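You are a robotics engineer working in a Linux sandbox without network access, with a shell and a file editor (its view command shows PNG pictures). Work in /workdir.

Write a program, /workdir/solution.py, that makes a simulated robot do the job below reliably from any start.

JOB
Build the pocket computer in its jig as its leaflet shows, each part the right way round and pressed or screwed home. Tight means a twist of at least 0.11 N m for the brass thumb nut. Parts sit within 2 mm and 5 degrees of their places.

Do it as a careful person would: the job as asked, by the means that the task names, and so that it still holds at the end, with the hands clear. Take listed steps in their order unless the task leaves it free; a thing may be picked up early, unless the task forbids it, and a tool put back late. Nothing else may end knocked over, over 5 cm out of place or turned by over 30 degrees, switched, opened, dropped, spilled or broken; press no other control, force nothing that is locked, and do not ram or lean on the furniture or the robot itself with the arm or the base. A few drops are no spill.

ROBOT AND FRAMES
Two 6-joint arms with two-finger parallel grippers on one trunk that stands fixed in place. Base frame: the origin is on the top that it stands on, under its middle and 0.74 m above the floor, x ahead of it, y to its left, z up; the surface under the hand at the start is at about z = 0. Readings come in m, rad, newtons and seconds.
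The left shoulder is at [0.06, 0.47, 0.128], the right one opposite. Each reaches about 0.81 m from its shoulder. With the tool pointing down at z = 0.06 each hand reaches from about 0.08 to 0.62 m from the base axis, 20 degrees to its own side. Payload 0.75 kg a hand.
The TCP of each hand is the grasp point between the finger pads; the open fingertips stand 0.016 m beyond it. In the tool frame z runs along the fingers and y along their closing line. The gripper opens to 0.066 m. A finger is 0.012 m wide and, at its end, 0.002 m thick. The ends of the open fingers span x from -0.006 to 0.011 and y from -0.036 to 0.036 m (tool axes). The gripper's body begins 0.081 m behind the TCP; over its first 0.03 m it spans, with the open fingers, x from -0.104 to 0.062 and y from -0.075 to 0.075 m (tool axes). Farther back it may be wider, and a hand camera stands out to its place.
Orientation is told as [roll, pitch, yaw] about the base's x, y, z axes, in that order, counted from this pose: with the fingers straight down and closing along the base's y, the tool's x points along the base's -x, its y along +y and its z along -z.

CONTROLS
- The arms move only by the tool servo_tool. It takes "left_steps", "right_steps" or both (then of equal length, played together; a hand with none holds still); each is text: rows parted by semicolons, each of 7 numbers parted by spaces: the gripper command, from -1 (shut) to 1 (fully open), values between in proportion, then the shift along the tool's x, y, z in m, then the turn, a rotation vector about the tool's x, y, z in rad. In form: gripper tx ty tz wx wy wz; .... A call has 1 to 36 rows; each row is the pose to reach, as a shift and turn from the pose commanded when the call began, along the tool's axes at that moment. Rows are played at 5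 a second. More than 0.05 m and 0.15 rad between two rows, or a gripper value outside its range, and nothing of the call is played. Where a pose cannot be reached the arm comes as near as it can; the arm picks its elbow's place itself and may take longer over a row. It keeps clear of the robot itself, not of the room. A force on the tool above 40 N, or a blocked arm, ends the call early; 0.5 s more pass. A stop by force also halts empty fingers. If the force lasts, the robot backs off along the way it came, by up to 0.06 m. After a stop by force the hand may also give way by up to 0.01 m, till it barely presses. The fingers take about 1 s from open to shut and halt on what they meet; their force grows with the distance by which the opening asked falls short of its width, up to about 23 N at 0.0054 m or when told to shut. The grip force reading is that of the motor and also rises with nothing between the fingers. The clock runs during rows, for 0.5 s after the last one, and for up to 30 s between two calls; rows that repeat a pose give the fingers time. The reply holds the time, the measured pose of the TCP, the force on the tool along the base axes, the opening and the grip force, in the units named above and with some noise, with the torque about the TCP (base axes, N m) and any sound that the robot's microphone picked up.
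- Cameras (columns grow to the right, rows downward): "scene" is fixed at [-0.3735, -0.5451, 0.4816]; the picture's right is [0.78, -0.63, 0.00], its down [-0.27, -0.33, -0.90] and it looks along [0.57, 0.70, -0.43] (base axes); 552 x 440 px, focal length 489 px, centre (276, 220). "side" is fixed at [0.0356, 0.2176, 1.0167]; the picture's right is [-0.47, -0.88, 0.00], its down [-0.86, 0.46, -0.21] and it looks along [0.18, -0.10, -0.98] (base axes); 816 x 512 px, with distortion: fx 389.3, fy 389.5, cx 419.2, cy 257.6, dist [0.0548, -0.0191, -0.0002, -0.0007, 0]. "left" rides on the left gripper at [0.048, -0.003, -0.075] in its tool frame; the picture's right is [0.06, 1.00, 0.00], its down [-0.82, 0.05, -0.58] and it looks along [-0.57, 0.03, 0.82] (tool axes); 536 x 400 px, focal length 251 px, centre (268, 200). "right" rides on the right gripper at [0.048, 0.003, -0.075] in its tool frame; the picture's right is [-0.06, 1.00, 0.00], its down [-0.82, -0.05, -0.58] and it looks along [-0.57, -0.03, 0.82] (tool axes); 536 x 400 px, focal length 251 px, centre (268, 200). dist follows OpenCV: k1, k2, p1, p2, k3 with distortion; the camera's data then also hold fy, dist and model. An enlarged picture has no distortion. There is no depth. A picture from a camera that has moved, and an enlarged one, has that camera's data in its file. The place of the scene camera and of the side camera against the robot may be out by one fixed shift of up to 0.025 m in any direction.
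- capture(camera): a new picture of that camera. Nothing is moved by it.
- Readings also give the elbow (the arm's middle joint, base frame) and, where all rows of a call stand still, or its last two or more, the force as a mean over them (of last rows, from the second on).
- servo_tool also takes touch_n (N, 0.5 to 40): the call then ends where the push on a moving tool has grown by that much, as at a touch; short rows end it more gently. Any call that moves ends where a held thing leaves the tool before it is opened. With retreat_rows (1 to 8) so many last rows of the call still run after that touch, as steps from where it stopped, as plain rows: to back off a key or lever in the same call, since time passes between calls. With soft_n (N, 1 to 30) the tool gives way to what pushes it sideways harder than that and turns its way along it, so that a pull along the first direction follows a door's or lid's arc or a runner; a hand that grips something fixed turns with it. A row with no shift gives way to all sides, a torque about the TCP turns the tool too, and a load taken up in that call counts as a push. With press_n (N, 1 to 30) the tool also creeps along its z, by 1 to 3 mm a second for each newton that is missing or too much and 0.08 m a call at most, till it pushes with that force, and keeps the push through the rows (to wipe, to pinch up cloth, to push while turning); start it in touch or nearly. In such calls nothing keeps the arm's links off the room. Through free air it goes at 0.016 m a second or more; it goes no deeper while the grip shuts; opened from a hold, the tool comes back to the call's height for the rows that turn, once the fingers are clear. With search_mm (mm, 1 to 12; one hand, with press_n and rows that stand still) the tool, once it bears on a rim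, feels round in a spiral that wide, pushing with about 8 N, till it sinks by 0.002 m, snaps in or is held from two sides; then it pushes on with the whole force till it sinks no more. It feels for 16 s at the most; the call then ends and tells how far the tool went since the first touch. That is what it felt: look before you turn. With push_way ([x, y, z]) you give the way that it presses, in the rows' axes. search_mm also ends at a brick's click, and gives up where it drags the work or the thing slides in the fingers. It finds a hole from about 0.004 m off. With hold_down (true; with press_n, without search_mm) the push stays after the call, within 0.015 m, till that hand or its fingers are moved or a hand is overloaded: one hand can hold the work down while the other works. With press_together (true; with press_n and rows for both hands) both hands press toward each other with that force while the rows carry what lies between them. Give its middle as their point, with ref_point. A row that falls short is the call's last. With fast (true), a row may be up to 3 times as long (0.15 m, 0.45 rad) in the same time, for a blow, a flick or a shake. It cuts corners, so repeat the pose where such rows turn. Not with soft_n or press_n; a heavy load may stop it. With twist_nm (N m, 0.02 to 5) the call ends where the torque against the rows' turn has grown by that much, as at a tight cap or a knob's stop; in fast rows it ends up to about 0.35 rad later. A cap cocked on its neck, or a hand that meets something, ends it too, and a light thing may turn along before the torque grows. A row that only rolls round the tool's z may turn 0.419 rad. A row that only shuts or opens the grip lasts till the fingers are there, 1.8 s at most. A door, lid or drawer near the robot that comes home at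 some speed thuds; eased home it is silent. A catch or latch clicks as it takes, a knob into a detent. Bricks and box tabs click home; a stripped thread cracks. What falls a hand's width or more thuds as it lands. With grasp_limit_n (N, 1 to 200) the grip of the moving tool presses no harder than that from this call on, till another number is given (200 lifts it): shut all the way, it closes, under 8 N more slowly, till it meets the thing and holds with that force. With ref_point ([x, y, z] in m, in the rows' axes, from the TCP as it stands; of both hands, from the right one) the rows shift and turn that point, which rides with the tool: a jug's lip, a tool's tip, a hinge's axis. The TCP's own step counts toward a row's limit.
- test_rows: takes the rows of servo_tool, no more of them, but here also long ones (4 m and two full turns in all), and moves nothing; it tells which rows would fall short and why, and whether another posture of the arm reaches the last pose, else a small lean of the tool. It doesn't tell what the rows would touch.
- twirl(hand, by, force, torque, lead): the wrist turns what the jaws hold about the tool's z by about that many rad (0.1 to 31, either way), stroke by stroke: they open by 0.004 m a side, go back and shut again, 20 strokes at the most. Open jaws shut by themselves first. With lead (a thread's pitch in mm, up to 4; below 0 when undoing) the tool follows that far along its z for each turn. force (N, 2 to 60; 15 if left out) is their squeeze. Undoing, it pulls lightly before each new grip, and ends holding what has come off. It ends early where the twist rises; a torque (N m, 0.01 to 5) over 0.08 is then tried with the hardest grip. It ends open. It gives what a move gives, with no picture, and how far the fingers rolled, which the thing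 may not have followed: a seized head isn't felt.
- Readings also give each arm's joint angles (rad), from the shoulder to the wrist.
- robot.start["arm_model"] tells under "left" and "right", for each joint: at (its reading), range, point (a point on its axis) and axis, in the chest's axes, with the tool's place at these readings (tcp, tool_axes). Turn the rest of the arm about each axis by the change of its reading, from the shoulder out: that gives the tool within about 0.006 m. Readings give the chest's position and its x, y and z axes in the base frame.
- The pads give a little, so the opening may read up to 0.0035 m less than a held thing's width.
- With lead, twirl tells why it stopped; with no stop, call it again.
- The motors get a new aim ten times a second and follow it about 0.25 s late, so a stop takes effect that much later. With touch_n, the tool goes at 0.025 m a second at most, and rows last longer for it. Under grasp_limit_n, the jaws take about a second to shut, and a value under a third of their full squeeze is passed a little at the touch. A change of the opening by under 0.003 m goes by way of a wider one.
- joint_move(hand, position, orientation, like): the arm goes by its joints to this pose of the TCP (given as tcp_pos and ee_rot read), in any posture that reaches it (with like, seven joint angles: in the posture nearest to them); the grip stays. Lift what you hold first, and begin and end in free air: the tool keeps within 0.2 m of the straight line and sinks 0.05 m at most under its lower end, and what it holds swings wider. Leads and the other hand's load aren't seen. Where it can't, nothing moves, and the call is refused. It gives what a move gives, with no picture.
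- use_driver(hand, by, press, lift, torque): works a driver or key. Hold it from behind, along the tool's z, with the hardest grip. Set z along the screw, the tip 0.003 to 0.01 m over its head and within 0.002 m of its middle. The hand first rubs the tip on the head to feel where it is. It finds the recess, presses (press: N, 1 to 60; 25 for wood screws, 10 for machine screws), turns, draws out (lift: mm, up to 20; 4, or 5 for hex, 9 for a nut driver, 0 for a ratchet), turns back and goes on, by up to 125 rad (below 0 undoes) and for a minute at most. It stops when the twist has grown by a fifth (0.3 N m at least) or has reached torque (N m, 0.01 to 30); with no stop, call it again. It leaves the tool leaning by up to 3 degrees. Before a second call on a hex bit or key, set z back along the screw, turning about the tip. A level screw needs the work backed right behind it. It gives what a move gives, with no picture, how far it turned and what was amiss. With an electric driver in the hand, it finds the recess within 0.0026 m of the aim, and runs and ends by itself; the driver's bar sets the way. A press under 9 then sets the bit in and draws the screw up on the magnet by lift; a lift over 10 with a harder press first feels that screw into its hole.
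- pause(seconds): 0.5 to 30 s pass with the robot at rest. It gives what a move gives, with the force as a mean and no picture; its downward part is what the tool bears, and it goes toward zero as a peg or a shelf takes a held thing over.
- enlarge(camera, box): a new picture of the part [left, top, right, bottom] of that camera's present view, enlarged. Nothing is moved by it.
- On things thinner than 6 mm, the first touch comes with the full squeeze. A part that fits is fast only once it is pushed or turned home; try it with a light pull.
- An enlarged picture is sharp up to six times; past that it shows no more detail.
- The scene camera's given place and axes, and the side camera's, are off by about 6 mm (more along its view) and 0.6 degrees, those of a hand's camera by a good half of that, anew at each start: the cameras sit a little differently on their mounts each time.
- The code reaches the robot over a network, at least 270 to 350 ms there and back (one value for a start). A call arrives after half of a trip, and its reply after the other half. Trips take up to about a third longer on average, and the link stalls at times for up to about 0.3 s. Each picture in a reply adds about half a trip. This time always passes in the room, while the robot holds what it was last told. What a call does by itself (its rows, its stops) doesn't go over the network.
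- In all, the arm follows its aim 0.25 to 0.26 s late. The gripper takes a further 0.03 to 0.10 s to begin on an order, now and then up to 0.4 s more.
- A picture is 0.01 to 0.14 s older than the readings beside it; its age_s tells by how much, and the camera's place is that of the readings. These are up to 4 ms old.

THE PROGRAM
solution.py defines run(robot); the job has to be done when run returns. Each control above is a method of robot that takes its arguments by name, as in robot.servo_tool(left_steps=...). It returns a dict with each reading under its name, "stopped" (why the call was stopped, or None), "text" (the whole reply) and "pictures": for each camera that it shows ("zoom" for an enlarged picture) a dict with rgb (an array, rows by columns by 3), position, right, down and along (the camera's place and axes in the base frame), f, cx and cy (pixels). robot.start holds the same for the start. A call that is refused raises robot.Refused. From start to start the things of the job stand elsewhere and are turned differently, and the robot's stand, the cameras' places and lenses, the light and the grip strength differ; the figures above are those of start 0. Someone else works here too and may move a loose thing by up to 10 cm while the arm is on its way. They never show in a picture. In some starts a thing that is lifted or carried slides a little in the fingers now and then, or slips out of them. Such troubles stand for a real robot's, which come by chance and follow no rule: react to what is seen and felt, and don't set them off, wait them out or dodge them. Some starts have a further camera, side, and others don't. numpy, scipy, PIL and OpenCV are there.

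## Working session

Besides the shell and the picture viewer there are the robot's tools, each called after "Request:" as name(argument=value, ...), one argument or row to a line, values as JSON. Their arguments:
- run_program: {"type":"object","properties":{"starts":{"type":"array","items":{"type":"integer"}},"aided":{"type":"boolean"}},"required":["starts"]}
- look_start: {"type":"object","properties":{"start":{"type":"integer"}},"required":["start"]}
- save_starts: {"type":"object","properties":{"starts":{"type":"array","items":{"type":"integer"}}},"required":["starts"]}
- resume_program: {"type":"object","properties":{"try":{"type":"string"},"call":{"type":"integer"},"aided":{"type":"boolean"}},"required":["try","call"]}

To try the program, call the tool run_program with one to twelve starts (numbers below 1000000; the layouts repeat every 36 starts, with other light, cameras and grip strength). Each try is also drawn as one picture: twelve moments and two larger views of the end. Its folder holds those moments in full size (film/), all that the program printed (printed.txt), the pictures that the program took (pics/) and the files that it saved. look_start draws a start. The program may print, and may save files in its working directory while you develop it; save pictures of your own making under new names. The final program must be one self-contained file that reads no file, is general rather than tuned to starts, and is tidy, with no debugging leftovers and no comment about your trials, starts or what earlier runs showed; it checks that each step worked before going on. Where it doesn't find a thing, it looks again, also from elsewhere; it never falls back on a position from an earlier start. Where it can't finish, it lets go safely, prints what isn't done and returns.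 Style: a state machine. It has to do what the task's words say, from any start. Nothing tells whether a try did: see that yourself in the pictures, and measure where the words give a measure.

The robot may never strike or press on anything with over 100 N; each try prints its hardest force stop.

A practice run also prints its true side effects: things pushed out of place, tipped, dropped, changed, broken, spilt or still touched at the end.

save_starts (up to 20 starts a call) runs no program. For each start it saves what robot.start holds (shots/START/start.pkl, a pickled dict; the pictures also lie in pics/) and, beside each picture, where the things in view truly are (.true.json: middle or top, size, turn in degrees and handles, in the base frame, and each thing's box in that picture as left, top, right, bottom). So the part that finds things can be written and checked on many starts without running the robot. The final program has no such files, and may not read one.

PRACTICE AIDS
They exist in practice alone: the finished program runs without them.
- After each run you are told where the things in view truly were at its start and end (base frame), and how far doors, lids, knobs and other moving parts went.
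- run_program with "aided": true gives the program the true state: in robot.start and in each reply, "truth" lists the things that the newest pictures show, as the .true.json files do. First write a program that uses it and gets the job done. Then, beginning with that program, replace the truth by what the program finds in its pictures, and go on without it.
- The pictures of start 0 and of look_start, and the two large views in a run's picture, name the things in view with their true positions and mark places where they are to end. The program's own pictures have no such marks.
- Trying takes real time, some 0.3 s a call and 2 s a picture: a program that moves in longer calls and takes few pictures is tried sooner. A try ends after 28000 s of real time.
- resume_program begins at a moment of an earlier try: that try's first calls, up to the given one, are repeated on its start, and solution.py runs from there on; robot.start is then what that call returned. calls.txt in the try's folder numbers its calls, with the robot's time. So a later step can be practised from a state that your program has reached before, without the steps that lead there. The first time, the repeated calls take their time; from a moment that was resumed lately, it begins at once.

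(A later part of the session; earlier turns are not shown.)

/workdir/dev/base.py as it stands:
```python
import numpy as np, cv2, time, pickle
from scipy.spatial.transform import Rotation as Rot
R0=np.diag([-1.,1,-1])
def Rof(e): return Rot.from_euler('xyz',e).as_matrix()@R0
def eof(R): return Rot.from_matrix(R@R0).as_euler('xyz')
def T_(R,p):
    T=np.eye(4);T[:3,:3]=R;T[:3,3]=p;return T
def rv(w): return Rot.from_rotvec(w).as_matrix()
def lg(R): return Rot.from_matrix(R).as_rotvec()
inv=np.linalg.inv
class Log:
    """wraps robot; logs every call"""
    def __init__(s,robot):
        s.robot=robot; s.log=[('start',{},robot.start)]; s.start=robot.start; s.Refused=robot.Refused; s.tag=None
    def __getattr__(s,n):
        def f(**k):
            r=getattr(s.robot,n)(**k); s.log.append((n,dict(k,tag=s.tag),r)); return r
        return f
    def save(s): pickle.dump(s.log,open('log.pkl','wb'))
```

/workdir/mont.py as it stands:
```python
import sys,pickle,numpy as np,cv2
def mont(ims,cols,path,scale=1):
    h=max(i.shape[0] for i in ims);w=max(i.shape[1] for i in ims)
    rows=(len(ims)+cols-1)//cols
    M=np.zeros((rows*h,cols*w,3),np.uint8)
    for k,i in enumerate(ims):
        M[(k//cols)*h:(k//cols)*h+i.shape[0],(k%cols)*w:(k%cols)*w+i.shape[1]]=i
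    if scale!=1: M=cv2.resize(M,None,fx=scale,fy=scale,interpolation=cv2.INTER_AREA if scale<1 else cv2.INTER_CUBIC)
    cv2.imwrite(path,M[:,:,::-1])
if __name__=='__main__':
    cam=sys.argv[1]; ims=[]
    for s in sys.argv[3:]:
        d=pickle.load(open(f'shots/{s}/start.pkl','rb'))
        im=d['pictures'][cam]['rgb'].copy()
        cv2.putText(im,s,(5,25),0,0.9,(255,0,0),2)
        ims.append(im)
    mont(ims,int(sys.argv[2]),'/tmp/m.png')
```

Request:
run_program(
  starts=[7],
)

```text
start 7: the program ran to its end; ended at 145 s after 131 calls; force stops 0; side effects: none; picture: runs/005_start7/film.png
truly, at the start (base frame, m): main board middle [0.037, -0.196, 0.005], turned -154.0 degrees; round speaker middle [0.308, -0.143, 0.006], turned -58.0 degrees; middle frame middle [0.132, 0.224, 0.012], turned 63.0 degrees; processor module middle [0.092, -0.041, 0.004], turned 112.0 degrees; copper heat sink middle [0.085, -0.103, 0.005], turned 42.0 degrees; lithium cell middle [0.398, -0.043, 0.012], turned -2.0 degrees; lithium cell middle [0.249, -0.171, 0.009], turned -55.0 degrees; brass thumb nut middle [0.353, -0.151, 0.006], turned 57.0 degrees; brass thumb nut middle [0.231, -0.398, 0.006], turned -145.0 degrees; screen unit middle [0.378, 0.204, 0.006], turned -94.0 degrees; keyboard unit middle [0.48, -0.24, 0.006], turned -106.0 degrees; yellow banana plug middle [0.241, -0.458, 0.006], turned -1.0 degrees; black banana plug middle [0.305, -0.483, 0.006], turned -1.0 degrees; red banana plug middle [0.175, -0.438, 0.006], turned -1.0 degrees; dock leaflet middle [0.448, 0.745, 0.133], turned -90.0 degrees; scorched board middle [0.25, 0.605, 0.008], turned -97.0 degrees
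truly, at the end (base frame, m): main board middle [0.037, -0.196, 0.005], turned -154.0 degrees; round speaker middle [0.308, -0.143, 0.006], turned -58.0 degrees; middle frame middle [0.132, 0.224, 0.012], turned 63.0 degrees; processor module middle [0.092, -0.041, 0.004], turned 112.0 degrees; copper heat sink middle [0.085, -0.103, 0.005], turned 42.0 degrees; lithium cell middle [0.398, -0.043, 0.012], turned -2.0 degrees; lithium cell middle [0.249, -0.171, 0.009], turned -55.0 degrees; brass thumb nut middle [0.353, -0.151, 0.006], turned 57.0 degrees; brass thumb nut middle [0.231, -0.398, 0.006], turned -145.0 degrees; screen unit middle [0.378, 0.204, 0.006], turned -94.0 degrees; keyboard unit middle [0.48, -0.24, 0.006], turned -106.0 degrees; back shell middle [0.245, 0.0, 0.023], turned -90.0 degrees; yellow banana plug middle [0.241, -0.458, 0.006], turned -1.0 degrees; black banana plug middle [0.305, -0.483, 0.006], turned -1.0 degrees; pocket computer leaflet middle [0.565, 0.11, 0.133], turned -96.0 degrees; red banana plug middle [0.175, -0.438, 0.006], turned -1.0 degrees
0.003, 1.457, -0.342] [-2.2, 4.3, -2.8] None
116.9 [ -2.8   3.5 -13.2] [33.  9.  1.] [1.199, 0.564, 0.0, 1.152, -0.003, 1.461, -0.358] [-3.5, 7.3, -1.5] None
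117.9 [ -2.7   3.4 -13. ] [31.  8.  6.] [1.199, 0.564, 0.0, 1.15, -0.003, 1.461, -0.365] [-1.1, 1.5, -0.3] None
118.9 [ -2.6   3.4 -12.9] [31. 11.  4.] [1.199, 0.564, 0.0, 1.15, -0.003, 1.461, -0.379] [-1.4, 2.8, -1.2] None
119.9 [ -2.6   3.3 -12.8] [32. 10.  4.] [1.199, 0.564, 0.0, 1.15, -0.003, 1.461, -0.391] [-2.5, 6.9, -1.5] None
120.9 [ -2.5   3.2 -12.7] [31. 10.  4.] [1.199, 0.564, 0.0, 1.15, -0.003, 1.461, -0.403] [-2.2, 6.8, -1.9] None
121.9 [ -2.3   3.  -12.4] [30. 10. -8.] [1.199, 0.564, 0.0, 1.148, -0.003, 1.461, -0.403] [-1.5, 4.9, -1.5] None
122.9 [ -2.3   2.9 -12.3] [30.  9. -8.] [1.199, 0.564, 0.0, 1.148, -0.003, 1.461, -0.391] [-1.5, 4.6, -0.2] None
123.9 [ -2.1   2.5 -12.3] [ 28.   9. -11.] [1.199, 0.564, 0.0, 1.148, -0.003, 1.459, -0.382] [-0.6, 0.5, -0.4] None
big loops
125.5 [  3.   -3.9 -13.9] [ 24.  15. -12.] [0.998, 0.234, 0.0, 1.405, 0.0, 1.532, -0.185] [3.9, -8.7, 1.5] None
127.1 [  0.8   2.1 -10.2] [22. 10.  6.] [1.192, 0.565, 0.0, 1.14, 0.002, 1.463, -0.372] [-3.0, 9.8, -1.8] None
128.5 [  1.2   1.6 -10.3] [21. 10.  6.] [1.192, 0.567, 0.0, 1.134, 0.002, 1.463, -0.374] [-3.4, 10.4, -0.5] None
130.1 [  0.6  -7.1 -11.6] [ 27.  14. -13.] [1.007, 0.239, 0.0, 1.389, -0.002, 1.543, -0.176] [5.1, -7.7, 1.5] None
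131.7 [-0.1  1.9 -7.7] [23.  9. 13.] [1.196, 0.564, 0.0, 1.133, 0.0, 1.47, -0.363] [-4.1, 9.9, -1.3] None
133.1 [ 0.   1.2 -8.1] [23.  9. 13.] [1.196, 0.567, 0.0, 1.129, 0.0, 1.47, -0.363] [-4.0, 9.7, -1.5] None
134.7 [  1.8  -2.7 -12.3] [ 22.  14. -13.] [1.0, 0.227, 0.0, 1.41, -0.002, 1.534, -0.183] [5.9, -8.1, 1.8] None
136.3 [-1.3  5.2 -9.6] [21.  9. 11.] [1.194, 0.55, 0.0, 1.164, 0.0, 1.452, -0.365] [-4.1, 9.8, -1.9] None
137.7 [-1.   4.4 -9.6] [19.  7. 10.] [1.194, 0.552, 0.0, 1.161, 0.0, 1.452, -0.367] [-3.9, 10.8, -0.6] None
139.3 [ -1.4  -4.1 -14.7] [ 27.  14. -12.] [1.009, 0.227, 0.0, 1.417, -0.002, 1.527, -0.173] [4.4, -8.0, 1.9] None
140.9 [-2.8  4.2 -9.5] [21.  9.  8.] [1.197, 0.552, 0.0, 1.161, 0.002, 1.454, -0.367] [-4.9, 9.3, -0.9] None
142.3 [-1.6  2.1 -9.6] [24.  9.  7.] [1.197, 0.562, 0.0, 1.141, 0.0, 1.463, -0.367] [-4.0, 9.6, -1.2] None
143.7 [ -1.   -3.4 -12. ] [28. 12. -1.] [1.114, 0.218, 0.0, 1.421, -0.002, 1.534, -0.457] [2.8, -9.6, 1.9] None
145.1 [-0.4  5.2 -9.2] [30. 11. -4.] [1.194, 0.557, 0.0, 1.15, -0.002, 1.466, -0.382] [-3.2, 10.3, -1.4] None
```

```bash
cd /workdir; head -9 runs/005_start7/printed.txt; python3 -c "import matplotlib; print(matplotlib.__version__)"; pip list 2>/dev/null | head -40; which gcc g++ cc
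```

```text
2.2 [-0.5  4.8 -9.2] [27. 14.  8.] [1.192, 0.557, 0.0, 1.15, 0.003, 1.464, -0.372] [-4.0, 10.2, -0.7] None
6.0 [-0.4  4.2 -8.9] [24. 12.  6.] [1.192, 0.557, 0.0, 1.148, 0.003, 1.464, -0.372] [-2.8, 8.7, -1.1] None
9.8 [-0.4  3.8 -8.8] [23. 12.  6.] [1.192, 0.559, 0.0, 1.147, 0.003, 1.464, -0.372] [-2.2, 7.7, -0.3] None
zero rows
10.8 [-0.4  3.7 -8.8] [23. 12.  6.] [1.192, 0.559, 0.0, 1.147, 0.003, 1.464, -0.372] [-2.6, 7.1, -0.7] None
11.8 [-0.4  3.6 -8.9] [23. 12.  6.] [1.192, 0.559, 0.0, 1.147, 0.003, 1.464, -0.372] [-2.3, 6.8, -0.4] None
12.8 [-0.4  3.6 -8.9] [23. 12.  6.] [1.192, 0.559, 0.0, 1.145, 0.003, 1.464, -0.372] [-1.3, 6.0, 0.9] None
13.8 [-0.4  3.5 -8.9] [23. 12.  6.] [1.192, 0.559, 0.0, 1.145, 0.003, 1.464, -0.374] [-2.9, 5.2, 0.1] None
14.8 [-0.4  3.4 -8.9] [23. 12.  6.] [1.192, 0.559, 0.0, 1.145, 0.003, 1.464, -0.374] [-2.5, 6.4, -0.5] NoneTraceback (most recent call last):
  File "<string>", line 1, in <module>
    import matplotlib; print(matplotlib.__version__)
    ^^^^^^^^^^^^^^^^^
ModuleNotFoundError: No module named 'matplotlib'
which: no gcc in (/usr/local/sbin:/usr/local/bin:/usr/sbin:/usr/bin:/sbin:/bin)
which: no g++ in (/usr/local/sbin:/usr/local/bin:/usr/sbin:/usr/bin:/sbin:/bin)
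which: no cc in (/usr/local/sbin:/usr/local/bin:/usr/sbin:/usr/bin:/sbin:/bin)
```

```bash
cd /workdir; cat > dev/plot.py <<'E'
import numpy as np, cv2
COL=[(200,0,0),(0,0,220),(0,150,0),(0,140,220),(160,0,160),(0,0,0)]
def panel(series,title='',w=500,h=220,line=True):
    im=np.full((h,w,3),255,np.uint8)
    xs=np.concatenate([np.asarray(s[0],float) for s in series]);ys=np.concatenate([np.asarray(s[1],float) for s in series])
    x0,x1,y0,y1=xs.min(),xs.max()+1e-9,ys.min(),ys.max()+1e-9
    X=lambda x:(50+(np.asarray(x)-x0)/(x1-x0)*(w-60)); Y=lambda y:(h-20-(np.asarray(y)-y0)/(y1-y0)*(h-40))
    for y in np.linspace(y0,y1,5):
        cv2.line(im,(50,int(Y(y))),(w-10,int(Y(y))),(225,225,225)); cv2.putText(im,f'{y:.3g}',(0,int(Y(y))+4),0,0.38,(0,0,0))
    for x in np.linspace(x0,x1,5): cv2.putText(im,f'{x:.3g}',(int(X(x))-15,h-4),0,0.38,(0,0,0))
    for k,s in enumerate(series):
        P=np.c_[X(s[0]),Y(s[1])].astype(np.int32)
        if line: cv2.polylines(im,[P],False,COL[k%6],1,cv2.LINE_AA)
        for p in P: cv2.circle(im,tuple(int(v) for v in p),2,COL[k%6],-1)
    cv2.putText(im,title,(55,13),0,0.45,(0,0,0))
    return im
def grid(ps,cols,path='/tmp/m.png'):
    while len(ps)%cols: ps.append(np.full_like(ps[0],255))
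    cv2.imwrite(path,np.vstack([np.hstack(ps[i:i+cols]) for i in range(0,len(ps),cols)]))
E
cat > dev/kin.py <<'E'
from base import *
IDX=[0,1,3,4,5,6]
class Kin:
    def __init__(s,m,chest=(0,0,0.128)):
        s.q0=np.array(m['at'])[IDX]; s.pt=np.array(m['point'])[IDX]+chest; s.ax=np.array(m['axis'])[IDX]
        s.ax/=np.linalg.norm(s.ax,axis=1)[:,None]
        s.rng=np.array(m['range'])[IDX]
        U,_,V=np.linalg.svd(np.array(m['tool_axes']).T)
        s.T0=T_(U@V,np.array(m['tcp'])+chest)
    def fk(s,q,jac=False):
        T=np.eye(4); P=[];A=[]
        for i in range(6):
            P.append(T[:3,:3]@s.pt[i]+T[:3,3]);A.append(T[:3,:3]@s.ax[i])
            R=rv(s.ax[i]*(q[i]-s.q0[i])); T=T@T_(R,s.pt[i]-R@s.pt[i])
        T=T@s.T0
        if not jac: return T
        P=np.array(P);A=np.array(A)
        return T,np.vstack([np.cross(A,T[:3,3]-P).T,A.T])
    def ik(s,T,q):
        q=np.array(q,float)
        for _ in range(30):
            F,J=s.fk(q,True); e=np.r_[T[:3,3]-F[:3,3],lg(T[:3,:3]@F[:3,:3].T)]
            d=np.linalg.solve(J.T@J+1e-6*np.eye(6),J.T@e); q+=np.clip(d,-.4,.4)
            if abs(e).max()<1e-7: break
        return q
E
cat > dev/an1.py <<'E'
from kin import *; from plot import *
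L=pickle.load(open('/workdir/runs/005_start7/log.pkl','rb'))
h='left'
K=Kin(L[0][2]['arm_model'][h])
Q=[];QC=[];TAU=[];QF=[]
for n,k,r in L[1:]:
    q=np.array(r[h+'_joint angles'])[IDX]; T=T_(Rof(r[h+'_ee_rot']),r[h+'_tcp_pos'])
    qf=K.ik(T,q); qc=K.ik(k['cmd'],q)
    _,J=K.fk(q,True)
    Q.append(q);QF.append(qf);QC.append(qc);TAU.append(J.T@np.r_[r[h+'_force'],r[h+'_moment']])
Q,QF,QC,TAU=map(np.array,(Q,QF,QC,TAU))
print((QF-Q).mean(0),(QF-Q).std(0))
ps=[];n=117
for j in range(6):
    m=QC[0,j]
    ps.append(panel([(range(n),1e3*(QC[:n,j]-m)),(range(n),1e3*(QF[:n,j]-m))],f'j{j} cmd(blue) actual(red)',700,190))
    ps.append(panel([(1e3*(QC-QF)[:,j],TAU[:,j])],'tau vs cmd-act',400,190,line=False))
cv2.imwrite('/tmp/m.png',np.vstack([np.hstack(ps[i:i+2]) for i in range(0,12,2)]))
E
cd dev; python3 an1.py
```

```text
[ 1.28317377e-04 -3.79118800e-04  4.75148410e-04  9.53302275e-05
 -2.76086902e-04  1.78711258e-05] [0.00078047 0.00082846 0.00111845 0.00077528 0.00100103 0.00083928]
```

View /tmp/m.png

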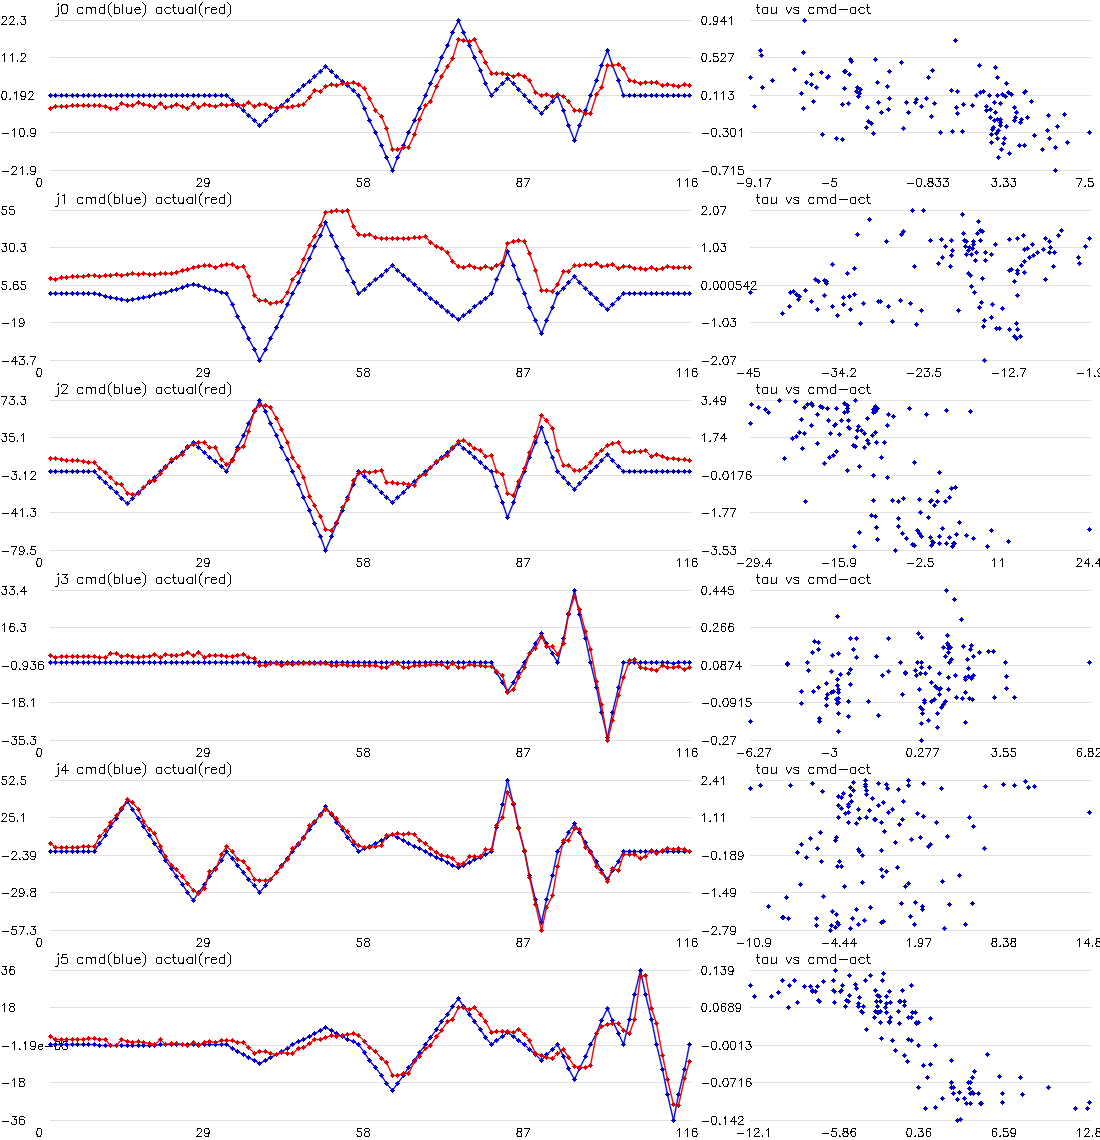

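```bash
cd /workdir
cat > solution.py <<'E'
import sys,json; sys.path.insert(0,'/workdir/dev')
from kin import *
def run(robot):
    robot=Log(robot)
    K={h:Kin(robot.start['arm_model'][h]) for h in('left','right')}
    X={}
    for h in K:
        p=robot.start['pictures'][h]
        X[h]=inv(T_(Rof(robot.start[h+'_ee_rot']),robot.start[h+'_tcp_pos']))@T_(np.c_[p['right'],p['down'],p['along']],p['position'])
    def look(h,name,P,az,inc,D,boxes,row=110):
        # ray from camera to P has azimuth az, inc from vertical
        rayc=np.array([0,(row-200)/251,1.]); rayc/=np.linalg.norm(rayc)
        rt=X[h][:3,:3]@rayc; a0=np.arctan2(-rt[0],rt[2])
        R=rv([0,0,az])@rv([0,-(np.radians(inc)-a0),0])@R0
        Rc=R@X[h][:3,:3]; pc=np.array(P)-D*Rc@rayc; p=pc-R@X[h][:3,3]
        if p[2]<0.055: print('low',name,p); return
        try: robot.joint_move(hand=h,position=list(p),orientation=list(eof(R)))
        except robot.Refused as e: print(name,az,inc,'refused'); return
        robot.tag=f'{name}_{int(np.degrees(az))}_{inc}'
        pic=robot.capture(camera=h)['pictures'][h]
        for off,w in boxes:
            d=np.array(P)+off-pic['position']; z=d@pic['along']
            u=pic['cx']+pic['f']*d@pic['right']/z; v=pic['cy']+pic['f']*d@pic['down']/z
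            u=np.clip(u,w/2,536-w/2); v=np.clip(v,w*.373,400-w*.373)
            robot.enlarge(camera=h,box=[int(u-w/2),int(v-w*.373),int(u+w/2),int(v+w*.373)])
    r=np.radians; Z=np.zeros(3)
    J=[0.245,0,0.01]
    quad=[(np.array([a*.033,b*.04,0]),170) for a in(-1,1) for b in(-1,1)]
    look('left','jig',J,r(0),0,0.2,[(Z,300)]+quad)
    look('left','jig',J,r(-90),0,0.2,[(Z,300)]+quad)
    look('left','jig',J,r(0),45,0.24,[(Z,260)]+quad)
    look('left','jig',J,r(-90),50,0.26,[(Z,220)]+quad)
    look('left','jig',J,r(-140),45,0.24,[(Z,260)]+quad)
    F=[0.132,0.224,0.012]
    look('left','frame',F,r(-27),0,0.22,[(Z,290)])
    look('left','frame',F,r(-27),45,0.24,[(Z,260)])
    look('left','frame',F,r(-117),50,0.26,[(Z,240)])
    S=[0.378,0.204,0.006]
    look('left','screen',S,r(-4),0,0.2,[(Z,240)])
    look('left','screen',S,r(-4),60,0.26,[(Z,200),(np.array([0,.06,0]),100),(np.array([0,-.06,0]),100)])
    look('left','screen',S,r(-94),60,0.28,[(Z,120)])
    robot.joint_move(hand='left',position=[0.3,0.4,0.2],orientation=[0,0,0])
    for name,P,w,azs in [('key',[0.48,-0.24,0.006],240,[-16,74]),('nut',[0.353,-0.151,0.006],100,[30]),('speaker',[0.308,-0.143,0.006],110,[20]),('cell',[0.249,-0.171,0.009],130,[35,125]),
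          ('board',[0.037,-0.196,0.005],200,[116,26]),('sink',[0.085,-0.103,0.005],110,[42]),('cpu',[0.092,-0.041,0.004],120,[112,22])]:
        look('right',name,P,r(azs[0]),0,0.18,[(Z,w)])
        for az in azs: look('right',name,P,r(az),55,0.21,[(Z,w*.85)])
    robot.save()
E
```

```text
(no output)
```

Request:
run_program(
  starts=[7],
)

```text
start 7: the program ran to its end; ended at 112 s after 104 calls; force stops 2, the hardest at 56 N; side effects: none; picture: runs/006_start7/film.png
truly, at the start (base frame, m): main board middle [0.037, -0.196, 0.005], turned -154.0 degrees; round speaker middle [0.308, -0.143, 0.006], turned -58.0 degrees; middle frame middle [0.132, 0.224, 0.012], turned 63.0 degrees; processor module middle [0.092, -0.041, 0.004], turned 112.0 degrees; copper heat sink middle [0.085, -0.103, 0.005], turned 42.0 degrees; lithium cell middle [0.398, -0.043, 0.012], turned -2.0 degrees; lithium cell middle [0.249, -0.171, 0.009], turned -55.0 degrees; brass thumb nut middle [0.353, -0.151, 0.006], turned 57.0 degrees; brass thumb nut middle [0.231, -0.398, 0.006], turned -145.0 degrees; screen unit middle [0.378, 0.204, 0.006], turned -94.0 degrees; keyboard unit middle [0.48, -0.24, 0.006], turned -106.0 degrees; yellow banana plug middle [0.241, -0.458, 0.006], turned -1.0 degrees; black banana plug middle [0.305, -0.483, 0.006], turned -1.0 degrees; red banana plug middle [0.175, -0.438, 0.006], turned -1.0 degrees; dock leaflet middle [0.448, 0.745, 0.133], turned -90.0 degrees; scorched board middle [0.25, 0.605, 0.008], turned -97.0 degrees
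truly, at the end (base frame, m): main board middle [0.037, -0.196, 0.005], turned -154.0 degrees; round speaker middle [0.308, -0.143, 0.006], turned -58.0 degrees; middle frame middle [0.132, 0.224, 0.012], turned 63.0 degrees; processor module middle [0.092, -0.041, 0.004], turned 112.0 degrees; copper heat sink middle [0.085, -0.103, 0.005], turned 42.0 degrees; lithium cell middle [0.398, -0.043, 0.012], turned -2.0 degrees; lithium cell middle [0.249, -0.171, 0.009], turned -55.0 degrees; brass thumb nut middle [0.353, -0.151, 0.006], turned 57.0 degrees; brass thumb nut middle [0.231, -0.398, 0.006], turned -145.0 degrees; screen unit middle [0.378, 0.204, 0.006], turned -94.0 degrees; keyboard unit middle [0.48, -0.24, 0.006], turned -106.0 degrees; back shell middle [0.245, 0.0, 0.023], turned -90.0 degrees; dock leaflet middle [0.448, 0.745, 0.133], turned -90.0 degrees; pocket computer leaflet middle [0.565, 0.11, 0.133], turned -96.0 degrees; red banana plug middle [0.175, -0.438, 0.006], turned -1.0 degrees; dock base middle [0.13, 0.745, 0.027], turned -90.0 degrees
jig -1.5707963267948966 0 refused
```

```bash
cd /workdir/dev; python3 -c "
from base import *
import sys; sys.path.insert(0,'..')
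from mont import mont
L=pickle.load(open('/workdir/runs/006_start7/log.pkl','rb'))
ims=[]
for i,(n,k,r) in enumerate(L):
    if r.get('stopped'): print(i,n,k,r['stopped'],r['left_tcp_pos'],r['right_tcp_pos'],r['left_joint angles'],r['right_joint angles'])
    if n=='enlarge':
        im=r['pictures']['zoom']['rgb'].copy(); cv2.putText(im,f'{i} '+k['tag'],(5,25),0,0.8,(255,0,0),2); ims.append(im)
print(len(ims),ims[0].shape)
mont(ims[:20],5,'/tmp/m.png',0.55)
mont(ims[20:],5,'/tmp/m2.png',0.55)
"
```

```text
89 joint_move {'hand': 'right', 'position': [np.float64(0.10460762812064293), np.float64(-0.08442006606913119), np.float64(0.10009524706424977)], 'orientation': [np.float64(0.0), np.float64(0.26903363864689056), np.float64(0.7330382858376184)], 'tag': 'board_26_55'} stopped (right hand): the force on the tool passed its limit at 56 N (the readings are from after the stop) (hand on the robot's body); the commanded pose is now the measured one [0.2987, 0.4007, 0.1952] [0.0169, -0.0449, 0.1366] [0.284, -0.347, 0.0, 2.037, -0.002, 1.47, 0.286] [2.0, 0.04, 0.0, 2.154, 1.857, -0.799, -0.056]
95 joint_move {'hand': 'right', 'position': [np.float64(0.08124677697057156), np.float64(-0.016220144877900366), np.float64(0.09909524706424977)], 'orientation': [np.float64(1.1102230246251565e-16), np.float64(0.26903363864689034), np.float64(1.9547687622336491)], 'tag': 'sink_42_55'} stopped (right hand): the force on the tool passed its limit at 50 N (the readings are from after the stop) (hand on the robot's body); the commanded pose is now the measured one [0.2986, 0.4007, 0.1954] [0.0722, 0.0138, 0.1823] [0.284, -0.347, 0.0, 2.037, -0.002, 1.47, 0.286] [1.749, 0.028, 0.0, 2.082, 1.588, -0.513, -0.965]
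46 (400, 536, 3)
```

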